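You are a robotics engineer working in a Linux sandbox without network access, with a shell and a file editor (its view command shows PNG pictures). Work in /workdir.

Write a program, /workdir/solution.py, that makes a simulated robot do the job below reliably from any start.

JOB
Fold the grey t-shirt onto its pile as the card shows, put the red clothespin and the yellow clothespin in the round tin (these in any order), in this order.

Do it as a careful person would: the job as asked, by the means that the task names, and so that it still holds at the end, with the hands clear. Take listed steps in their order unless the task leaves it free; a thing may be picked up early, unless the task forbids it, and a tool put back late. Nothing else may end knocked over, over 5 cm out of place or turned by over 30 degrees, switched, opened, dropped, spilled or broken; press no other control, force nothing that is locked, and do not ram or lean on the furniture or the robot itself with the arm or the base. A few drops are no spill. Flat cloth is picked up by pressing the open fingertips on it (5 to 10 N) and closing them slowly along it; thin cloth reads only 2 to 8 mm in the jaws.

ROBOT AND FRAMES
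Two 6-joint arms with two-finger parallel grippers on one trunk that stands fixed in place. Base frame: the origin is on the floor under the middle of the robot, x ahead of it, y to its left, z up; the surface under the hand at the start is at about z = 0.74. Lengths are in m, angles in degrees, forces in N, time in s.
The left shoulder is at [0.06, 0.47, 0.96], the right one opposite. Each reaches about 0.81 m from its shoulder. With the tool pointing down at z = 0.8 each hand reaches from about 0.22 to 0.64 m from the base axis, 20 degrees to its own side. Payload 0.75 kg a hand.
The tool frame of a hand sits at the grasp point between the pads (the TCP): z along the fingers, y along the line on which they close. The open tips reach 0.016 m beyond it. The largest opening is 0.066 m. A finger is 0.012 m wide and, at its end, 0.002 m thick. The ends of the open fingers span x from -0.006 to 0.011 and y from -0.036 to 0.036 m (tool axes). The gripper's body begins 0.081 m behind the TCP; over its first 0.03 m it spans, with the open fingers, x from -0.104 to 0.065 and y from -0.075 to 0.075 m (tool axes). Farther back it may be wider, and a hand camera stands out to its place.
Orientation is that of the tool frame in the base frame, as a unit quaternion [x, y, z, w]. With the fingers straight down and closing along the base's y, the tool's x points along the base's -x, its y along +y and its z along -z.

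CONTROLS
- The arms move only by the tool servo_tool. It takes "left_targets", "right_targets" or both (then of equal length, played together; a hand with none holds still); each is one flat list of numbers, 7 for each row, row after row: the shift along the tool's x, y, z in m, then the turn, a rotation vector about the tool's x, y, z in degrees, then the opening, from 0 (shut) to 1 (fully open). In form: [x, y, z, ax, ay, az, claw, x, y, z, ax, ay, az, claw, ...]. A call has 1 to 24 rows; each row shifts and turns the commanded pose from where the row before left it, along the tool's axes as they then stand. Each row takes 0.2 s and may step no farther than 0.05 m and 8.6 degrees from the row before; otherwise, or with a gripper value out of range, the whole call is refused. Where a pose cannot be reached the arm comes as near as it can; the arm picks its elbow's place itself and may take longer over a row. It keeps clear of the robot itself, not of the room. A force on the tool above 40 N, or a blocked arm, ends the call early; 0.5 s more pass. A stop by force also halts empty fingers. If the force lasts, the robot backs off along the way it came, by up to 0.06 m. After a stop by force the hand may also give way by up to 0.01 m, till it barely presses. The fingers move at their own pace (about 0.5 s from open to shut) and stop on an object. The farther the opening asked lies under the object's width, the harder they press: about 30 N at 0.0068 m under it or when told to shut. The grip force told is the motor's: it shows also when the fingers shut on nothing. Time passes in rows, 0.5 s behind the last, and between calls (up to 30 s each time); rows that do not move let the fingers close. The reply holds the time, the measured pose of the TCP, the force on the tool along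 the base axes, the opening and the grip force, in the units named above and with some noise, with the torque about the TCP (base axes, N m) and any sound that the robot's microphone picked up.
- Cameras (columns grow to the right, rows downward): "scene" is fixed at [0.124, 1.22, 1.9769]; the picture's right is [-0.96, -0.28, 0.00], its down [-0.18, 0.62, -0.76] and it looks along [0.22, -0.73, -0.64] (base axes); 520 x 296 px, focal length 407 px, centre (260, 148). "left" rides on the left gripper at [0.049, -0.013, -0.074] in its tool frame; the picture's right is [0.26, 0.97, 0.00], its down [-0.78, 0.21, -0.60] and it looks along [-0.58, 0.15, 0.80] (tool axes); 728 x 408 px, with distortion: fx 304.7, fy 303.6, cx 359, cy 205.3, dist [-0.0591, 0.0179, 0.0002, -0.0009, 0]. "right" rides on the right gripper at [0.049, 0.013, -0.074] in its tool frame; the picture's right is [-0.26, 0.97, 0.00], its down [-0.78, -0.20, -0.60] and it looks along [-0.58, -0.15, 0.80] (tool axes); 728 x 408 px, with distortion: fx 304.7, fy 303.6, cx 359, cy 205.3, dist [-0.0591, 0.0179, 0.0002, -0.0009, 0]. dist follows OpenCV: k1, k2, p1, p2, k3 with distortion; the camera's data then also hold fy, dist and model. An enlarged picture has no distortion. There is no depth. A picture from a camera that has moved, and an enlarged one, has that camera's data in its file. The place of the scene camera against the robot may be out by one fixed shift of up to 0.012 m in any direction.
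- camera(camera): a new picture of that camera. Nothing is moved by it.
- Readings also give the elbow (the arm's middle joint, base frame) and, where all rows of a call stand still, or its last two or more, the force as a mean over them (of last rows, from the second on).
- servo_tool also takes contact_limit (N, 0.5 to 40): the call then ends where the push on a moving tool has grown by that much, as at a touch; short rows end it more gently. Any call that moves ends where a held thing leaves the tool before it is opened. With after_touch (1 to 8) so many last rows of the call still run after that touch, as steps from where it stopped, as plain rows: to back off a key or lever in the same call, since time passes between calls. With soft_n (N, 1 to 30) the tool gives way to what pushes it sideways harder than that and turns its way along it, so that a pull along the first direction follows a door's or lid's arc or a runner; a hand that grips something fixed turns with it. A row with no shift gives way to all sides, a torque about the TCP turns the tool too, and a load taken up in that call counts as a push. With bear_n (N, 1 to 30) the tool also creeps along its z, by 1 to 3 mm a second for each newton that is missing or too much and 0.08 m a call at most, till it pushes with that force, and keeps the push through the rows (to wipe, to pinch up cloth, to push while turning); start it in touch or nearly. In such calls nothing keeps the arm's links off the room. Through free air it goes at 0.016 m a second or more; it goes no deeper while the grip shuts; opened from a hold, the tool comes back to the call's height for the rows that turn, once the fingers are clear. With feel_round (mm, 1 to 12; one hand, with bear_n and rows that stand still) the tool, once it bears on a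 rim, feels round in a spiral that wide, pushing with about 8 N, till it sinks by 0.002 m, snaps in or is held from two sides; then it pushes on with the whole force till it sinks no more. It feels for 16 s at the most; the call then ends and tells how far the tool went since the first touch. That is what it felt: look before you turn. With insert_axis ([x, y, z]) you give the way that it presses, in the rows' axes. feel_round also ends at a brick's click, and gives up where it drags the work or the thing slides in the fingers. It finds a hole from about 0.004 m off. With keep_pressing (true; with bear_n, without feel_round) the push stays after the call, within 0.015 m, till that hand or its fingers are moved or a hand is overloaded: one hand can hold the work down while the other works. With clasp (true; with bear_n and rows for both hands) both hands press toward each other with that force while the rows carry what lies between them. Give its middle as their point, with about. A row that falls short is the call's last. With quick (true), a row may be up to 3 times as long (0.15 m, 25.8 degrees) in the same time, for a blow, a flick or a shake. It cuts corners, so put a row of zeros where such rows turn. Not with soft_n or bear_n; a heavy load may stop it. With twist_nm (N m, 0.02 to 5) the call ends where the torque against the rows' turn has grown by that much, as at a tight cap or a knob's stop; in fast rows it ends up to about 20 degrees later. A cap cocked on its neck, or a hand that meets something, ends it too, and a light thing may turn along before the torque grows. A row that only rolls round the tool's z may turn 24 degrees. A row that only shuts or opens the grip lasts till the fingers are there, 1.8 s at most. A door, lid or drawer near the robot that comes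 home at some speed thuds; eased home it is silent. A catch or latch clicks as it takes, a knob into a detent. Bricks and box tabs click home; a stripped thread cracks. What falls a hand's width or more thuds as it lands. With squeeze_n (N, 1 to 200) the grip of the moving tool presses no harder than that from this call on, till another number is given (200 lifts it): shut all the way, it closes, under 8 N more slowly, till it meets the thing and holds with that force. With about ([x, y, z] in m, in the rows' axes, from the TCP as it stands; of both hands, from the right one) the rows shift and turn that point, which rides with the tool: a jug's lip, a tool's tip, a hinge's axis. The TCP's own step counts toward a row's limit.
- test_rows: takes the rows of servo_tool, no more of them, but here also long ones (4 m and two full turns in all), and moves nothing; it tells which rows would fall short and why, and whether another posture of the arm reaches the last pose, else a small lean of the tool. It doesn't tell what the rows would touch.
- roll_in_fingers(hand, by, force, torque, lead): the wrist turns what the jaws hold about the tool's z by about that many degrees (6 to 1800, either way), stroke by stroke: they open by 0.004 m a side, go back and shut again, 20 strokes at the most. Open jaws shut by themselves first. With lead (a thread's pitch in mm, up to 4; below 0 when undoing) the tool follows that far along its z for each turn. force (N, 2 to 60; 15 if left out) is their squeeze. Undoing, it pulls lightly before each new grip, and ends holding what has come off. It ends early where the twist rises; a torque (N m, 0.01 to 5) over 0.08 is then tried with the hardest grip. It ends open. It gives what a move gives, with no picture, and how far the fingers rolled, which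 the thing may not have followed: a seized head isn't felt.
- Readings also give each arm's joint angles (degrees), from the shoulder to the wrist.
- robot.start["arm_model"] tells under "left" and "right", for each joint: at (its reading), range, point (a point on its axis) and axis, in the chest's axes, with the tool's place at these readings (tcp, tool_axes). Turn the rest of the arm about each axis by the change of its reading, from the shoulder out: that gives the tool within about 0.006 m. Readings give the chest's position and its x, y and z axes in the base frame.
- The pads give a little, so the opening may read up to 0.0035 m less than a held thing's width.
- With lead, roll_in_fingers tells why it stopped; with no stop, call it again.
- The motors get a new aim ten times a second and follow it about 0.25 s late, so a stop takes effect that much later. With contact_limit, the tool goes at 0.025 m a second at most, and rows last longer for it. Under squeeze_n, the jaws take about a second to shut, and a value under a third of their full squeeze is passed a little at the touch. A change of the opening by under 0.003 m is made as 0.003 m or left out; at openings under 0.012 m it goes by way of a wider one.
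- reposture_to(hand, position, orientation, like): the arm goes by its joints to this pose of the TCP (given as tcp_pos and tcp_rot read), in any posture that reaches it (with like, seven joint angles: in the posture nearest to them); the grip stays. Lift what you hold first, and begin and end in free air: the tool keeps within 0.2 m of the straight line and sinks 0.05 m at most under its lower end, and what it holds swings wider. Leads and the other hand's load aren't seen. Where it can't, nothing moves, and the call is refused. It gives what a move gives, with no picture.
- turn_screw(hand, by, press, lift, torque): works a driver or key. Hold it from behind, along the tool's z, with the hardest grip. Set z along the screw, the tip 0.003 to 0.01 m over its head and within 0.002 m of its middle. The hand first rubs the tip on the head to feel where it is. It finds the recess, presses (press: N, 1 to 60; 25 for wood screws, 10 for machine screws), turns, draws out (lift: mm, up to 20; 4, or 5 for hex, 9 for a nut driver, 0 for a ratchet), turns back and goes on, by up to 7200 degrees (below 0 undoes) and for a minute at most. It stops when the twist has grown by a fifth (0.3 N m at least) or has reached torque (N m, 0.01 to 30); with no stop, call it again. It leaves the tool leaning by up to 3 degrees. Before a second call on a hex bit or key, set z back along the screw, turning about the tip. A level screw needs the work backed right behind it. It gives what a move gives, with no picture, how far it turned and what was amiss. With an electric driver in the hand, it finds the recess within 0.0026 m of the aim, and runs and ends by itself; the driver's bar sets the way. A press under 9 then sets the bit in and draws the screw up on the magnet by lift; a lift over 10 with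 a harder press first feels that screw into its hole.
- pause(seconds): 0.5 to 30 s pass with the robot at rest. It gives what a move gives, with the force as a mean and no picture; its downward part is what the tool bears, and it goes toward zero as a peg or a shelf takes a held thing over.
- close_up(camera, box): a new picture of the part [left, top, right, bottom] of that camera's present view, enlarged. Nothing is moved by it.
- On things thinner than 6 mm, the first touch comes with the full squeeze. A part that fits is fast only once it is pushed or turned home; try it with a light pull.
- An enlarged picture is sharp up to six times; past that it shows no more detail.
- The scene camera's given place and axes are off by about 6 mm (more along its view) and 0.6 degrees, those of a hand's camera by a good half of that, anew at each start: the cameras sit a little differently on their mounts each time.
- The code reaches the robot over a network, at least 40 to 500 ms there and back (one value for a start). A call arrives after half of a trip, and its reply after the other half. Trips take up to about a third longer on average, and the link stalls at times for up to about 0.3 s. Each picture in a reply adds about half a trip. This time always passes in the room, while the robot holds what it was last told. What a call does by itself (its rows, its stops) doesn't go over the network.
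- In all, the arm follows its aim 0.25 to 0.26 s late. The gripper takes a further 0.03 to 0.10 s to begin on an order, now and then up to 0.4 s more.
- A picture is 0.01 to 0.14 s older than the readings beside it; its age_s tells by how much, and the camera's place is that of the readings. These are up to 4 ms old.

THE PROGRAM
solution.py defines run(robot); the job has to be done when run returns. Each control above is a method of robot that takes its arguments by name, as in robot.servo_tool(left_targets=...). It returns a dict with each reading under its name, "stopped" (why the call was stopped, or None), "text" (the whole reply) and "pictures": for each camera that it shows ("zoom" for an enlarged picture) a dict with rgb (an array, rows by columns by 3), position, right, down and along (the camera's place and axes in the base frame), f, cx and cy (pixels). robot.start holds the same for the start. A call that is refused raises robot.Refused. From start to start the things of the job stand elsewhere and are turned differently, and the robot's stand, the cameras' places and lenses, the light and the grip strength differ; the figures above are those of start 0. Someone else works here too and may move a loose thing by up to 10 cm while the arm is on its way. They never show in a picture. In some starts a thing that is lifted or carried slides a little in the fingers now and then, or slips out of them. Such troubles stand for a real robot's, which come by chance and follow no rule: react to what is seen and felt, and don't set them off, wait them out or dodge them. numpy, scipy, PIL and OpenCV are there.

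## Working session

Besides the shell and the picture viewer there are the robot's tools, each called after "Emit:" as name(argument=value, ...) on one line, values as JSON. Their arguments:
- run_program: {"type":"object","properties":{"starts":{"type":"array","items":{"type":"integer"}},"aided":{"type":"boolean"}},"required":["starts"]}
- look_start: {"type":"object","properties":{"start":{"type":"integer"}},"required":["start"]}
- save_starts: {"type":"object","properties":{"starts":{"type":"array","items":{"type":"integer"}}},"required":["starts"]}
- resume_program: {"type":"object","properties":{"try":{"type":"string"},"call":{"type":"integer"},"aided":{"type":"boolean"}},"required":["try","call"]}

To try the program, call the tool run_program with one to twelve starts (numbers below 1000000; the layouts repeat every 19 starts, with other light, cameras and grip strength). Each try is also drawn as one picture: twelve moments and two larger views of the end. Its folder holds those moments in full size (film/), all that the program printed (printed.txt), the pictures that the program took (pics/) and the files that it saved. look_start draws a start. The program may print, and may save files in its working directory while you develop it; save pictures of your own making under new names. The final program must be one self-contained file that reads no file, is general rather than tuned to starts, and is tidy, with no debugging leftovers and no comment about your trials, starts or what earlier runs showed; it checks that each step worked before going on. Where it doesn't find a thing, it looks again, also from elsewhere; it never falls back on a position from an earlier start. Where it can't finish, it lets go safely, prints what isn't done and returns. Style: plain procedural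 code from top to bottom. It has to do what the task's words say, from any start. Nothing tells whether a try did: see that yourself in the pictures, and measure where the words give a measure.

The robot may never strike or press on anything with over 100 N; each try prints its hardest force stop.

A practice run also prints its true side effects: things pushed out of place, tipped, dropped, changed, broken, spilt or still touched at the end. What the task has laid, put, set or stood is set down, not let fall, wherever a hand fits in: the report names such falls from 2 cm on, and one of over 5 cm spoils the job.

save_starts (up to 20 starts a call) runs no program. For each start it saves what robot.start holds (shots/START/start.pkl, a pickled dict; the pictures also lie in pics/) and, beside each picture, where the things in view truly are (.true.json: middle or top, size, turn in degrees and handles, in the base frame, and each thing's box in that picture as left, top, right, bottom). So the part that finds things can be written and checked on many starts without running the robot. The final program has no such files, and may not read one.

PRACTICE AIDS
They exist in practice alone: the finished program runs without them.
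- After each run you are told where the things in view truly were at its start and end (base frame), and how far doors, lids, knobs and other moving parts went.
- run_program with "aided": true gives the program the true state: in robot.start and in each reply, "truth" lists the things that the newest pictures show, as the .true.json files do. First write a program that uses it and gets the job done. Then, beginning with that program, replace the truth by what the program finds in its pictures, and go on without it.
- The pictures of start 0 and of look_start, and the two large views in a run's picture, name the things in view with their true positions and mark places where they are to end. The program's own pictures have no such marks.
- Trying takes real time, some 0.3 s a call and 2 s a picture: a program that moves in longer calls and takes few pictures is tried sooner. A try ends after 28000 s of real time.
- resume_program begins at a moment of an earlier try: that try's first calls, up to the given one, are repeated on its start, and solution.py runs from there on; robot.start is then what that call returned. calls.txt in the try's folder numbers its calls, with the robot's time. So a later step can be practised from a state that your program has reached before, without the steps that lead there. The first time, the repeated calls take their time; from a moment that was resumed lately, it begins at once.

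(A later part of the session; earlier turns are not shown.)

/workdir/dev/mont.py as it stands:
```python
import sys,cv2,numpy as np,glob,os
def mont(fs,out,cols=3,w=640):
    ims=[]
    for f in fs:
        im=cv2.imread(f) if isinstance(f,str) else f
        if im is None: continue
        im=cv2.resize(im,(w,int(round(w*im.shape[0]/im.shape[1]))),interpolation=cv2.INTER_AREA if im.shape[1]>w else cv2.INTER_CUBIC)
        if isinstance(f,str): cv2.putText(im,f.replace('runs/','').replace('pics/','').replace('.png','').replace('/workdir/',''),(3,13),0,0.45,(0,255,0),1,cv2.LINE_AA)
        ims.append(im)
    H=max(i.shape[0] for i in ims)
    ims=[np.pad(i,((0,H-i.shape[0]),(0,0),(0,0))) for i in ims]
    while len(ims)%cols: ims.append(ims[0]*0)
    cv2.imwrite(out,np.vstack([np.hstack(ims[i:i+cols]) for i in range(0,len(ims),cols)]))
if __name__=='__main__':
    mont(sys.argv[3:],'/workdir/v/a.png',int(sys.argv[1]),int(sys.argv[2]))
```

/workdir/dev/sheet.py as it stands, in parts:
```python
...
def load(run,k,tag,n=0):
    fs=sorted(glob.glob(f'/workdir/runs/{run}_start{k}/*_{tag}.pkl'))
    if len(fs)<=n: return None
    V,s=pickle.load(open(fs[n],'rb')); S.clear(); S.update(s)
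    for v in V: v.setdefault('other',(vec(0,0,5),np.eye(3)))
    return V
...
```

View /workdir/v/a.png

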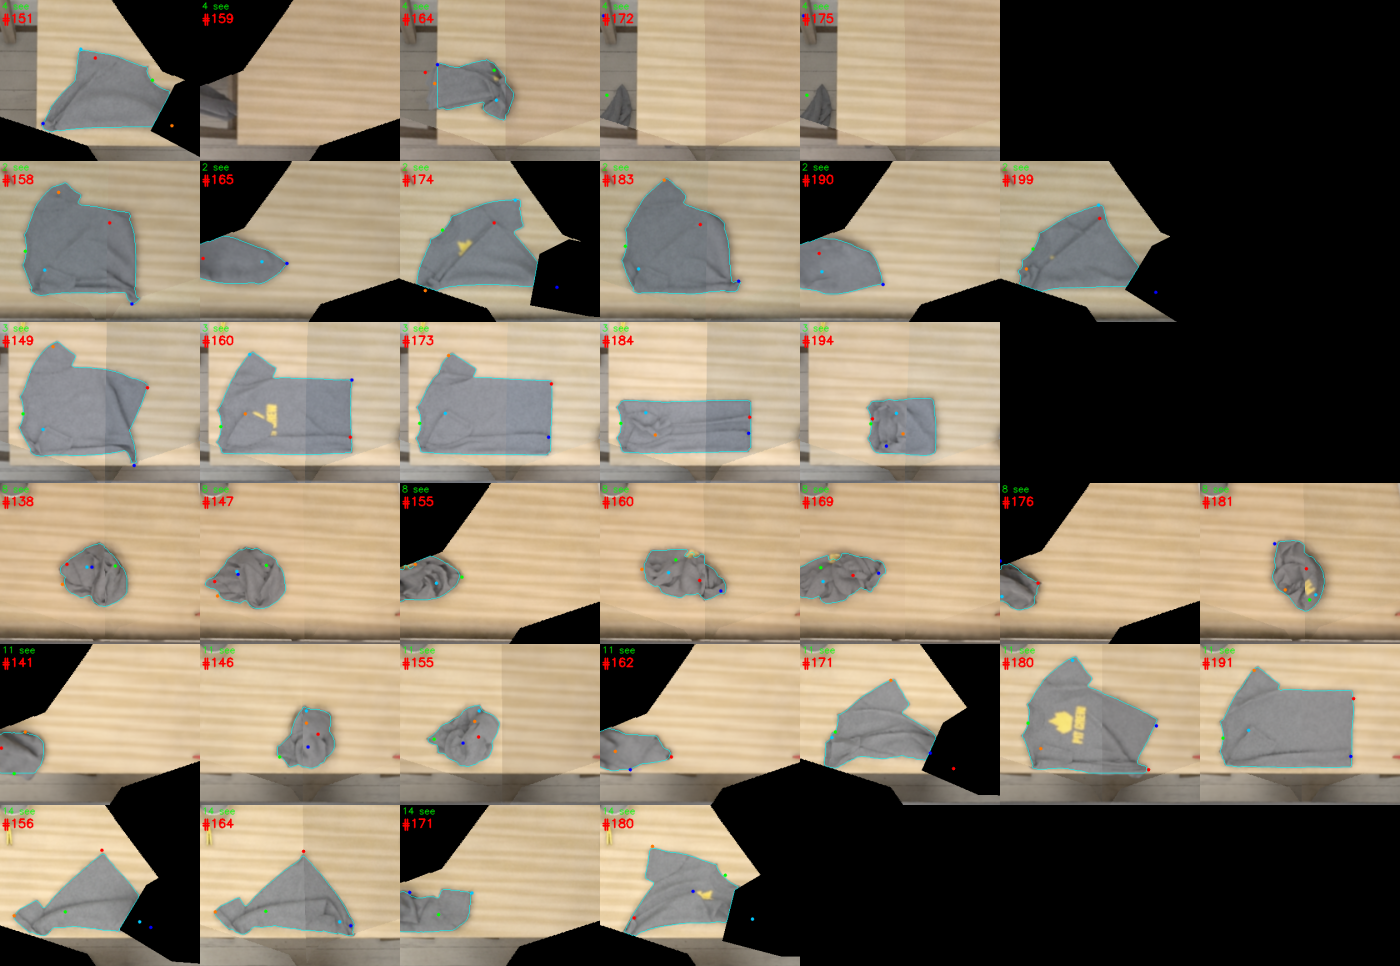

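```bash
cd /workdir; python - <<'EOF'
import pickle,numpy as np
L=pickle.load(open('runs/013_start11/log.pkl','rb'))
for i in range(115,125):
    n,a,r,t=L[i]
    if n=='servo_tool': print(i+1,len(a.get('left_targets',a.get('right_targets')))//7,list(a),r['left_tcp_pos'],r['left_joint angles'],r['left_force'],r['left_opening'],'| R',r['right_tcp_pos'],r['right_force'],r['right_opening'],r['stopped'])
print(L[119][2]['text'])
for k in (0,1,2,3,6,7,8,14,15,18):
    L=pickle.load(open(f'runs/013_start{k}/log.pkl','rb'))
    print(k,[ (i+1,round(np.linalg.norm(r[h+'_force']))) for i,(n,a,r,t) in enumerate(L) if n=='servo_tool' for h in ('left','right') if np.linalg.norm(r[h+'_force'])>24])
EOF
ls runs/013_start11/*.jpg
```

```text
117 17 ['left_targets'] [0.6091, 0.2512, 0.7838] [22.0, 61.9, 0.0, 40.6, -1.0, 75.9, 63.5] [4.4, -1.2, 3.7] 0.0393 | R [0.3114, -0.1578, 0.7735] [0.9, 0.0, 0.9] 0.0034 None
118 12 ['left_targets'] [0.6098, 0.2541, 0.7863] [21.8, 62.1, 0.0, 39.7, -1.0, 77.0, 63.3] [-23.5, 9.2, 1.3] 0.002 | R [0.3111, -0.1581, 0.773] [0.4, -0.5, 0.8] 0.0034 None
119 6 ['right_targets'] [0.6099, 0.2539, 0.7864] [21.8, 62.2, 0.0, 39.6, -1.0, 77.1, 63.3] [-20.8, 8.6, 1.8] 0.002 | R [0.3081, -0.1619, 0.8845] [0.9, 0.6, -5.7] 0.0263 None
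120 24 ['left_targets', 'right_targets'] [0.427, -0.0225, 1.2794] [53.1, 14.7, 0.0, 57.8, 1.0, 30.9, 95.0] [7.7, -13.0, 6.9] 0.002 | R [0.3481, -0.3569, 1.2855] [7.6, -1.3, 9.5] 0.0642 stopped in row 24 (left hand): the force on the tool passed its limit at 42 N (the readings are from after the stop); the commanded pose is now the measured one
122 14 ['left_targets'] [0.4379, 0.0019, 1.0627] [50.0, 36.3, 0.0, 39.0, 3.4, 79.2, 92.0] [2.2, -2.4, -3.9] 0.0021 | R [0.3482, -0.3566, 1.2852] [5.7, -0.8, 7.7] 0.0642 stopped in row 10 (left hand): the force on the tool passed its limit at 41 N (the readings are from after the stop); the commanded pose is now the measured one
124 6 ['left_targets'] [0.4265, 0.018, 1.1971] [49.7, 31.1, 0.0, 25.5, 3.6, 84.3, 92.1] [-5.0, 6.5, -7.8] 0.0267 | R [0.3479, -0.3563, 1.2855] [0.3, 0.9, 0.8] 0.0642 None
125 9 ['left_targets', 'right_targets'] [0.2231, 0.2339, 1.3754] [23.8, -7.3, 0.0, 45.3, 54.3, 112.2, 97.2] [-1.7, -1.4, -8.5] 0.066 | R [0.2395, -0.2213, 1.3554] [-5.7, -3.1, -14.6] 0.0642 None
t: 272.8
left_tcp_pos: [0.427, -0.0225, 1.2794]
left_tcp_rot: [-0.284, 0.731, -0.599, 0.162]
left_force: [7.7, -13.0, 6.9]
left_wrist_torque: [-0.25, -0.25, -0.02]
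left_opening: 0.002
left_grasp_force: 32.9
left_joint angles: [53.1, 14.7, 0.0, 57.8, 1.0, 30.9, 95.0]
left_elbow: [0.1398, 0.3629, 1.2351]
right_tcp_pos: [0.3481, -0.3569, 1.2855]
right_tcp_rot: [0.48, 0.803, 0.35, -0.039]
right_force: [7.6, -1.3, 9.5]
right_wrist_torque: [0.0, 0.19, 0.22]
right_opening: 0.0642
right_grasp_force: 0.0
right_joint angles: [-1.7, -13.7, 0.0, 69.2, 38.5, 102.5, 76.3]
right_elbow: [0.0468, -0.47, 1.2659]
left joints allow a turn about the tool's z of: [270.0, -80.0]
right joints allow a turn about the tool's z of: [90.0, -250.0]
chest position: [-0.0001, -0.0, 0.9601]
chest axes: [[1.0, 0.0, 0.0], [0.0, 1.0, 0.0], [0.0, 0.0, 1.0]]
stops so far: 1, the hardest at 42 N
stopped in row 24 (left hand): the force on the tool passed its limit at 42 N (the readings are from after the stop); the commanded pose is now the measured one
0 [(52, 25), (54, 25), (76, 24), (97, 26), (117, 26), (145, 24), (162, 24)]
1 [(37, 24), (42, 26), (57, 27), (90, 26), (108, 24), (165, 25), (184, 26), (205, 27)]
2 [(97, 25), (144, 26), (161, 25), (177, 25)]
3 [(32, 24), (37, 25), (40, 24), (127, 25), (188, 25), (233, 25), (240, 26)]
6 [(54, 29), (62, 27), (76, 26)]
7 [(41, 26), (48, 24), (110, 26), (208, 25)]
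8 [(39, 24), (172, 26)]
14 [(48, 27), (88, 26), (96, 24), (116, 26), (151, 25), (159, 25), (175, 24)]
15 [(78, 26), (105, 25), (112, 24), (151, 24), (171, 25)]
18 [(54, 24), (59, 26), (78, 26), (141, 28), (163, 27), (181, 26), (198, 24)]
runs/013_start11/081_hang.jpg
runs/013_start11/085_hang.jpg
runs/013_start11/104_hang.jpg
runs/013_start11/109_hang.jpg
runs/013_start11/111_hang.jpg
runs/013_start11/121_hang.jpg
runs/013_start11/123_hang.jpg
runs/013_start11/139_hang.jpg
runs/013_start11/160_hang.jpg
runs/013_start11/165_hang.jpg
runs/013_start11/167_hang.jpg
runs/013_start11/175_hang.jpg
runs/013_start11/185_hang.jpg
runs/013_start11/187_release.jpg
runs/013_start11/192_flat.jpg
runs/013_start11/196_release.jpg
runs/013_start11/202_flat.jpg
runs/013_start11/207_release.jpg
runs/013_start11/212_flat.jpg
```

```bash
cd /workdir; R=runs/013_start; python dev/mont.py 3 600 ${R}11/121_hang.jpg ${R}11/123_hang.jpg $(ls ${R}6/*hang.jpg | head -4)
```

```text
(no output)
```

View /workdir/v/a.png

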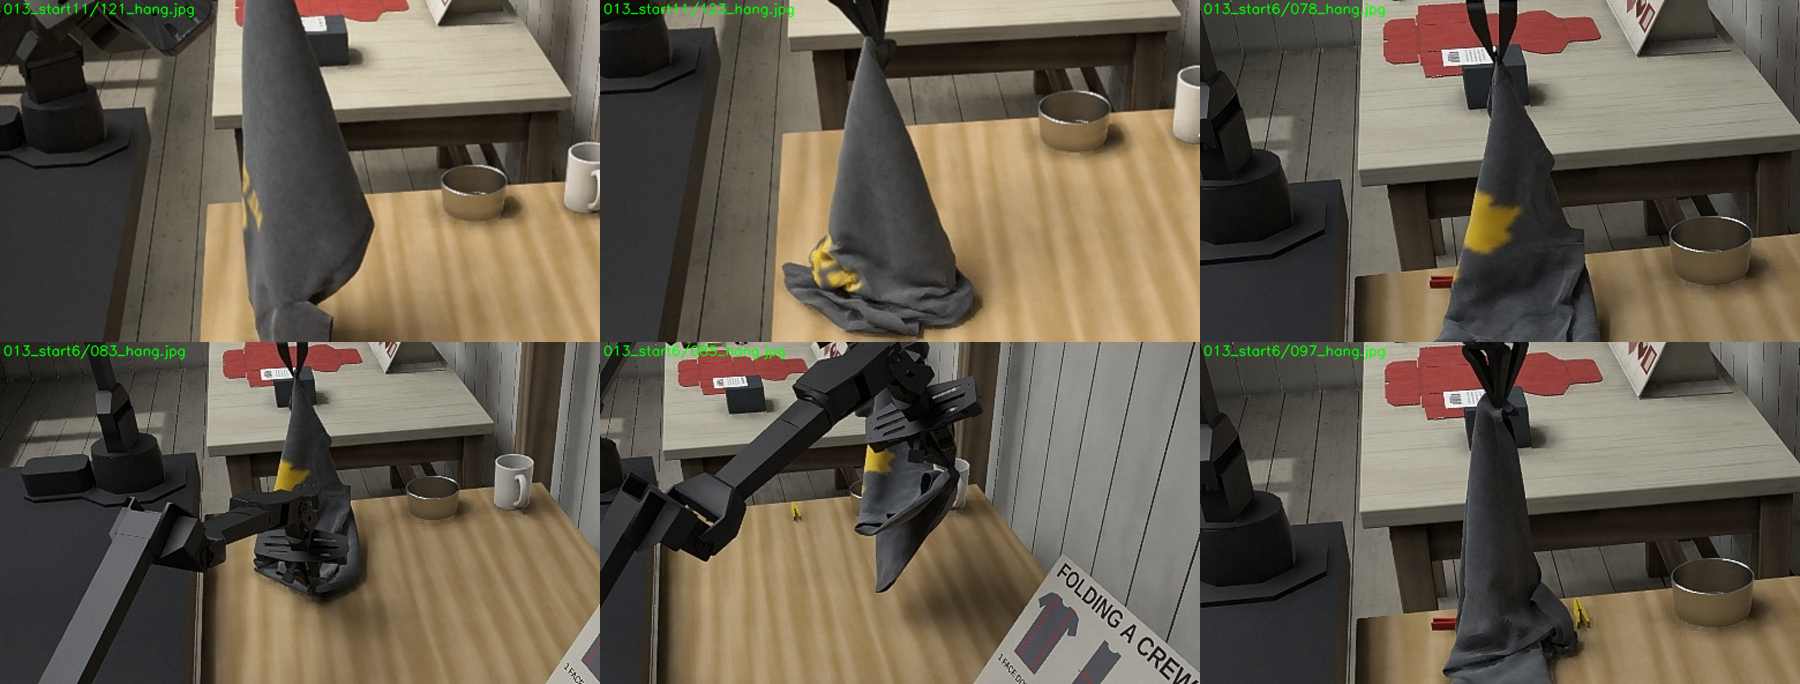

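```bash
cd /workdir; R=runs/013_start; python dev/mont.py 3 640 ${R}3/190_release.jpg ${R}6/172_release.jpg ${R}7/210_release.jpg ${R}3/195_flat.jpg ${R}6/177_flat.jpg ${R}7/215_flat.jpg ${R}3/185_flat.jpg ${R}6/168_flat.jpg ${R}7/205_flat.jpg; for k in 3 6 7; do grep ' see {' ${R}$k/notes.txt | tail -2; done
```

```text
#184 t=423 real=3537 see {'centre': [0.371, 0.094, 0.747], 'corners': [[0.277, -0.157, 0.747], [0.463, -0.166, 0.744], [0.465, 0.304, 0.745], [0.279, 0.294, 0.755]], 'top_z': 0.781, 'own_corners': [[0.407, -0.159, 0.76], [0.348, -0.155, 0.757], [0.422, 0.214, 0.753], [0.342, 0.18, 0.778]], 'lies_open': 0.49, 'neck': [0.384, 0.305, 0.742]}
#194 t=446 real=3740 see {'centre': [0.37, 0.001, 0.753], 'corners': [[0.271, -0.11, 0.761], [0.468, -0.098, 0.748], [0.463, 0.122, 0.746], [0.277, 0.111, 0.755]], 'top_z': 0.796, 'own_corners': [[0.4, 0.117, 0.745], [0.303, 0.068, 0.75], [0.421, 0.033, 0.752], [0.346, 0.008, 0.769]], 'lies_open': 0.26, 'neck': [0.382, 0.124, 0.742]}
#167 t=394 real=3412 see {'centre': [0.375, 0.086, 0.748], 'corners': [[0.286, -0.171, 0.752], [0.473, -0.169, 0.744], [0.449, 0.316, 0.746], [0.285, 0.289, 0.759]], 'top_z': 0.791, 'own_corners': [[0.407, -0.169, 0.762], [0.348, -0.165, 0.755], [0.423, 0.22, 0.746], [0.334, 0.174, 0.769]], 'lies_open': 0.5, 'neck': [0.393, 0.304, 0.742]}
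#176 t=420 real=3648 see {'centre': [0.365, 0.011, 0.753], 'corners': [[0.274, -0.099, 0.757], [0.464, -0.084, 0.769], [0.448, 0.135, 0.749], [0.279, 0.111, 0.751]], 'top_z': 0.791, 'own_corners': [[0.384, 0.147, 0.742], [0.301, 0.112, 0.76], [0.421, 0.04, 0.746], [0.31, 0.027, 0.754]], 'lies_open': 0.27, 'neck': [0.391, 0.124, 0.742]}
#204 t=477 real=3659 see {'centre': [0.39, 0.091, 0.748], 'corners': [[0.291, -0.169, 0.748], [0.482, -0.159, 0.742], [0.476, 0.289, 0.758], [0.29, 0.288, 0.762]], 'top_z': 0.782, 'own_corners': [[0.413, -0.155, 0.75], [0.361, -0.162, 0.747], [0.437, 0.22, 0.749], [0.371, 0.182, 0.773]], 'lies_open': 0.51, 'neck': [0.396, 0.305, 0.742]}
#214 t=508 real=3935 see {'centre': [0.381, -0.008, 0.754], 'corners': [[0.292, -0.108, 0.757], [0.47, -0.099, 0.75], [0.467, 0.112, 0.768], [0.277, 0.085, 0.757]], 'top_z': 0.785, 'own_corners': [[0.43, 0.114, 0.755], [0.334, 0.117, 0.758], [0.426, 0.017, 0.748], [0.355, -0.002, 0.765]], 'lies_open': 0.26, 'neck': [0.385, 0.103, 0.742]}
```

View /workdir/v/a.png

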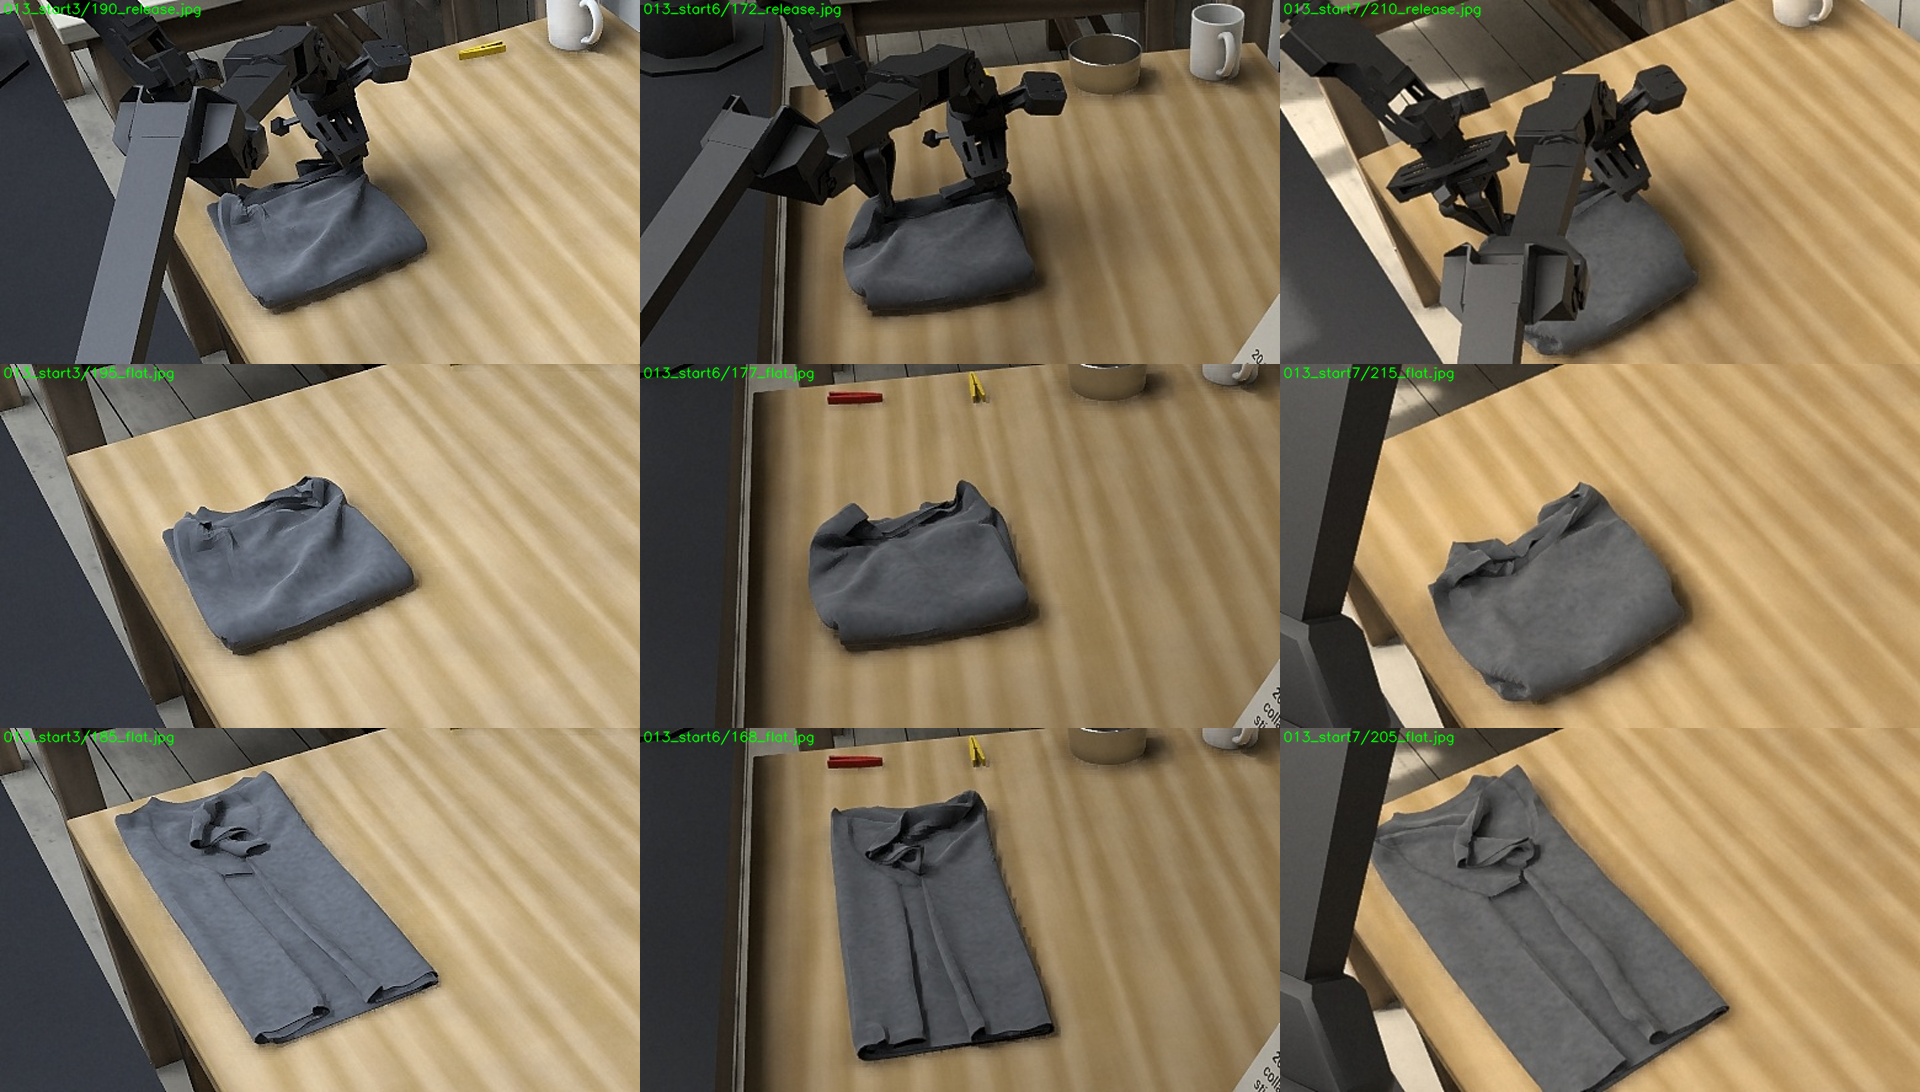

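```bash
cd /workdir; sed -n '/^def fold_far_side/,/^def box_of/p' runs/010_start7/solution.py; for k in 7 18 8 6 4; do ls runs/010_start$k/*flat.jpg | tr '\n' ' '; echo; done; for k in 3 6 7; do grep ' see {' runs/013_start$k/notes.txt | tail -4 | grep -o "top_z': [0-9.]*" | tr '\n' ' '; echo; done; R=runs/010_start; python dev/mont.py 3 600 ${R}7/173_flat.jpg ${R}18/136_flat.jpg ${R}8/181_flat.jpg ${R}6/164_flat.jpg ${R}4/221_flat.jpg runs/013_start6/162_release.jpg
```

```text
def fold_far_side(shirt, fit, near_edge):
    """Take the far sleeve and hem corner and fold them in."""
    inward = across(unit(near_edge[1] - near_edge[0]))
    grips = {"left": (on_pattern(fit_part(shirt, fit, TOP_EDGE), (0.25, 0.355)), heading(inward) + 90, 90),
             "right": (on_pattern(fit_part(shirt, fit, HEM_EDGE), (0.157, 0.018)), heading(inward), 10)}
    if not pinch(grips):
        return False
    arms = {h: (near_edge[0] - grips[h][0]) @ inward - FOLDED_WIDTH - V["far short"] / 2 for h in HANDS}

    def swung(angle):
        c, s = toward(angle)
        return {h: held_at(h, grips[h][0] + arms[h] * (1 - c) * inward, 0.02 + 0.6 * s * arms[h],
                           V["far lean"] * angle / 180, heading(-inward)) for h in HANDS}

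    if not move(*[dict(swung(angle), step=0.03) for angle in range(45, 181, 45)]) or not holds(*HANDS):
        return False
    let_go(*HANDS)
    return True


def box_of(mask):
runs/010_start7/149_flat.jpg runs/010_start7/162_flat.jpg runs/010_start7/173_flat.jpg runs/010_start7/186_flat.jpg 
runs/010_start18/111_flat.jpg runs/010_start18/125_flat.jpg runs/010_start18/136_flat.jpg runs/010_start18/151_flat.jpg 
runs/010_start8/158_flat.jpg runs/010_start8/171_flat.jpg runs/010_start8/181_flat.jpg runs/010_start8/194_flat.jpg 
runs/010_start6/154_flat.jpg runs/010_start6/164_flat.jpg runs/010_start6/178_flat.jpg 
runs/010_start4/198_flat.jpg runs/010_start4/211_flat.jpg runs/010_start4/221_flat.jpg runs/010_start4/234_flat.jpg 
top_z': 0.763 top_z': 0.766 top_z': 0.781 top_z': 0.796 
top_z': 0.761 top_z': 0.767 top_z': 0.791 top_z': 0.791 
top_z': 0.764 top_z': 0.77 top_z': 0.782 top_z': 0.785 
```

View /workdir/v/a.png

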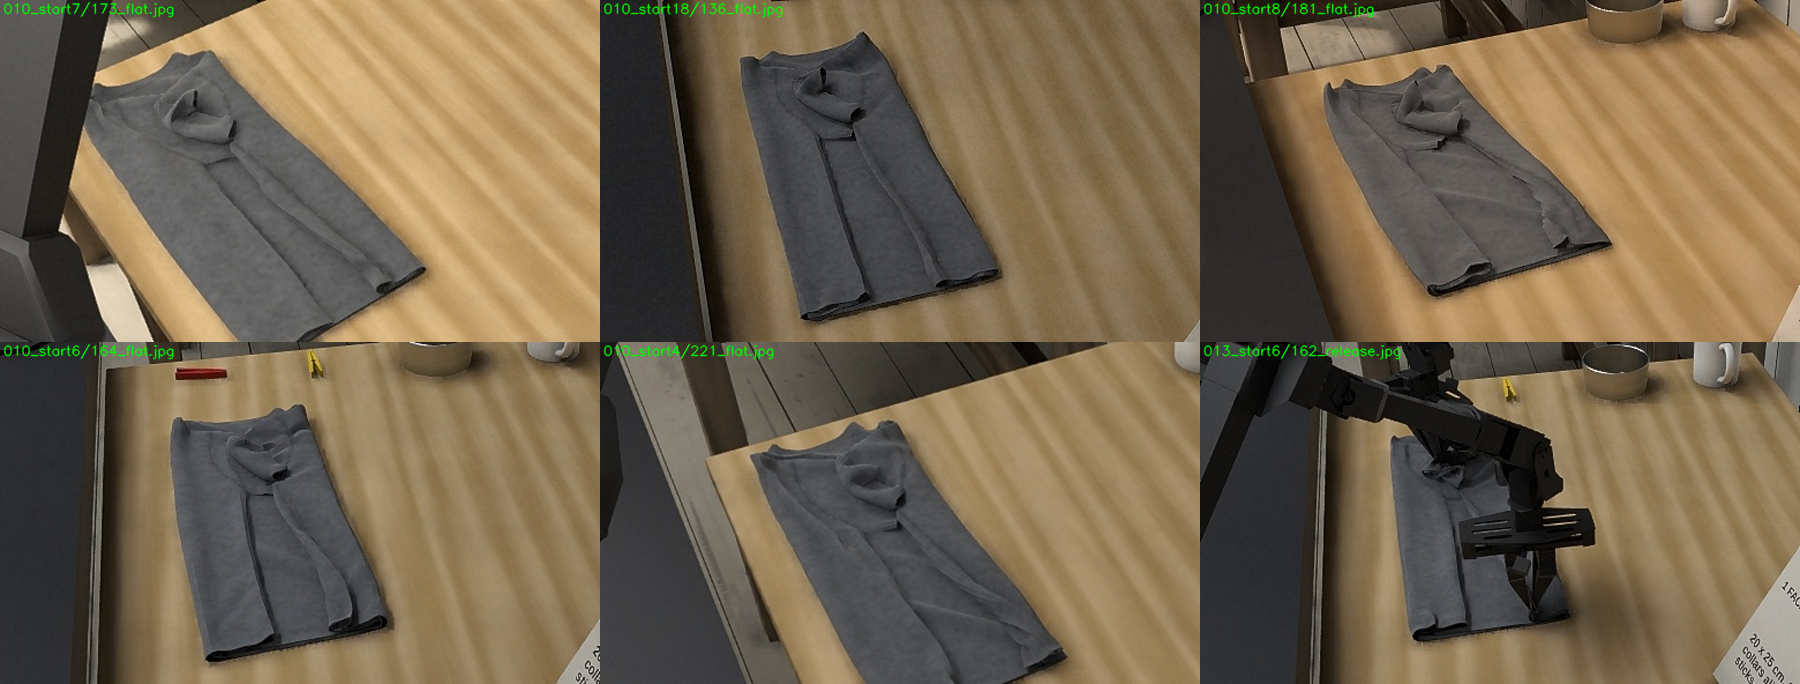

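```bash
cd /workdir; ls runs/013_start7/pics | tail -8; f=$(ls runs/013_start7/pics/*right.png | tail -1); python - <<EOF
import cv2,glob,numpy as np
fs=sorted(glob.glob('/workdir/runs/013_start7/pics/*right.png'))[-2:]
ims=[cv2.resize(cv2.imread(f),None,fx=1.4,fy=1.4,interpolation=cv2.INTER_CUBIC) for f in fs]
fs=sorted(glob.glob('/workdir/runs/013_start6/pics/*right.png'))
fs=[f for f in fs if 185<=int(f.split('/')[-1][:3])<=193] or fs[-2:]
print(fs)
ims+=[cv2.resize(cv2.imread(f),None,fx=1.4,fy=1.4,interpolation=cv2.INTER_CUBIC) for f in fs[-2:]]
cv2.imwrite('/workdir/v/a.png',np.vstack([np.hstack(ims[:2]),np.hstack(ims[2:4])]))
EOF
```

```text
256_zoom.json
256_zoom.png
261_zoom.json
261_zoom.png
263_zoom.json
263_zoom.png
268_right.json
268_right.png
['/workdir/runs/013_start6/pics/192_right.png']Traceback (most recent call last):
  File "<stdin>", line 8, in <module>
    return _nx.concatenate(arrs, 0, dtype=dtype, casting=casting)
           ~~~~~~~~~~~~~~~^^^^^^^^^^^^^^^^^^^^^^^^^^^^^^^^^^^^^^^
ValueError: all the input array dimensions except for the concatenation axis must match exactly, but along dimension 1, the array at index 0 has size 2038 and the array at index 1 has size 1019
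```

View /workdir/v/a.png

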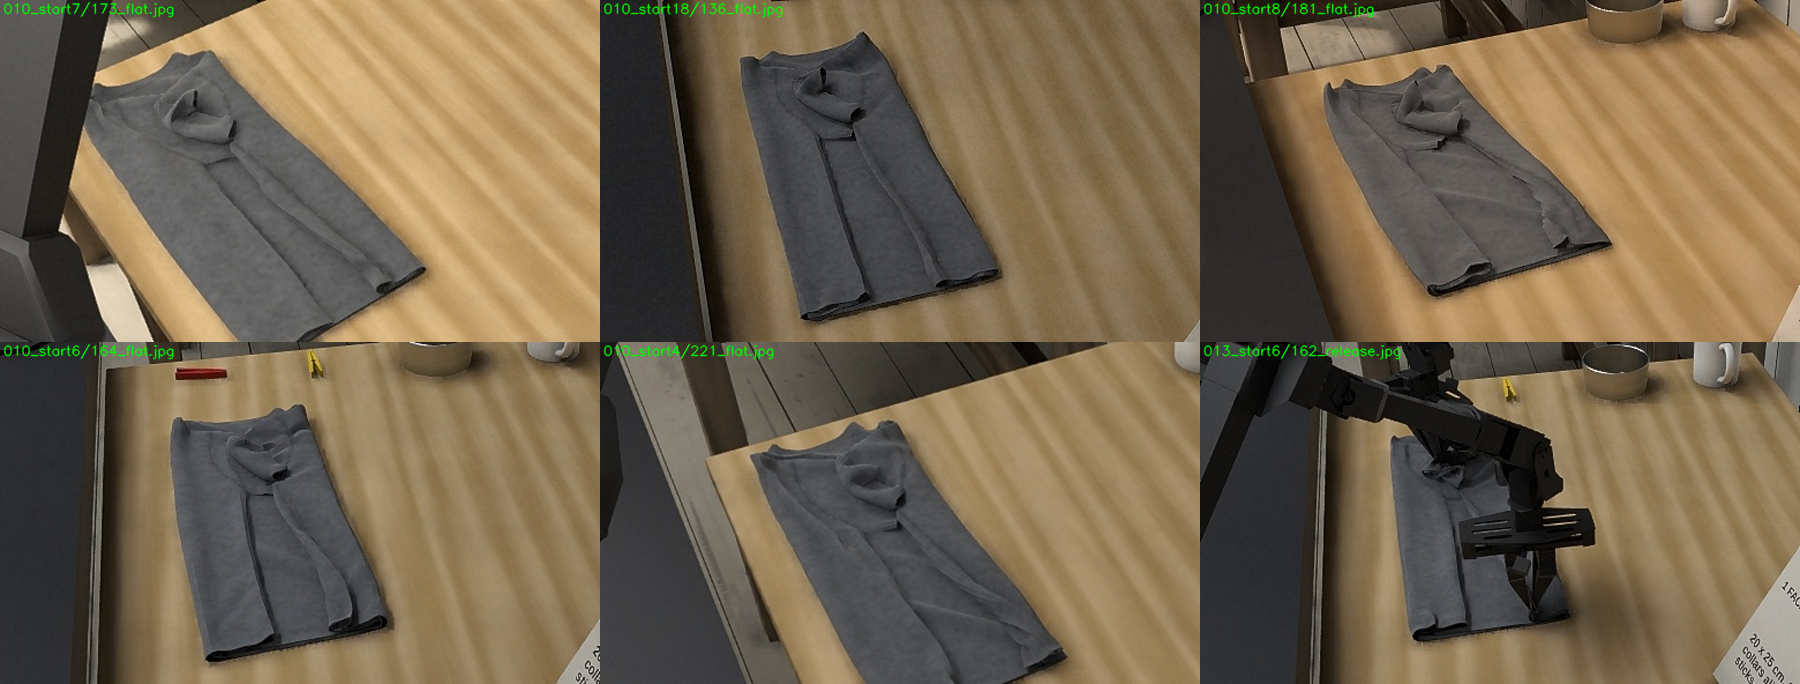

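```bash
cd /workdir; python dev/mont.py 2 900 runs/013_start7/pics/268_right.png runs/013_start7/film/11_541s.png
```

```text
(no output)
```

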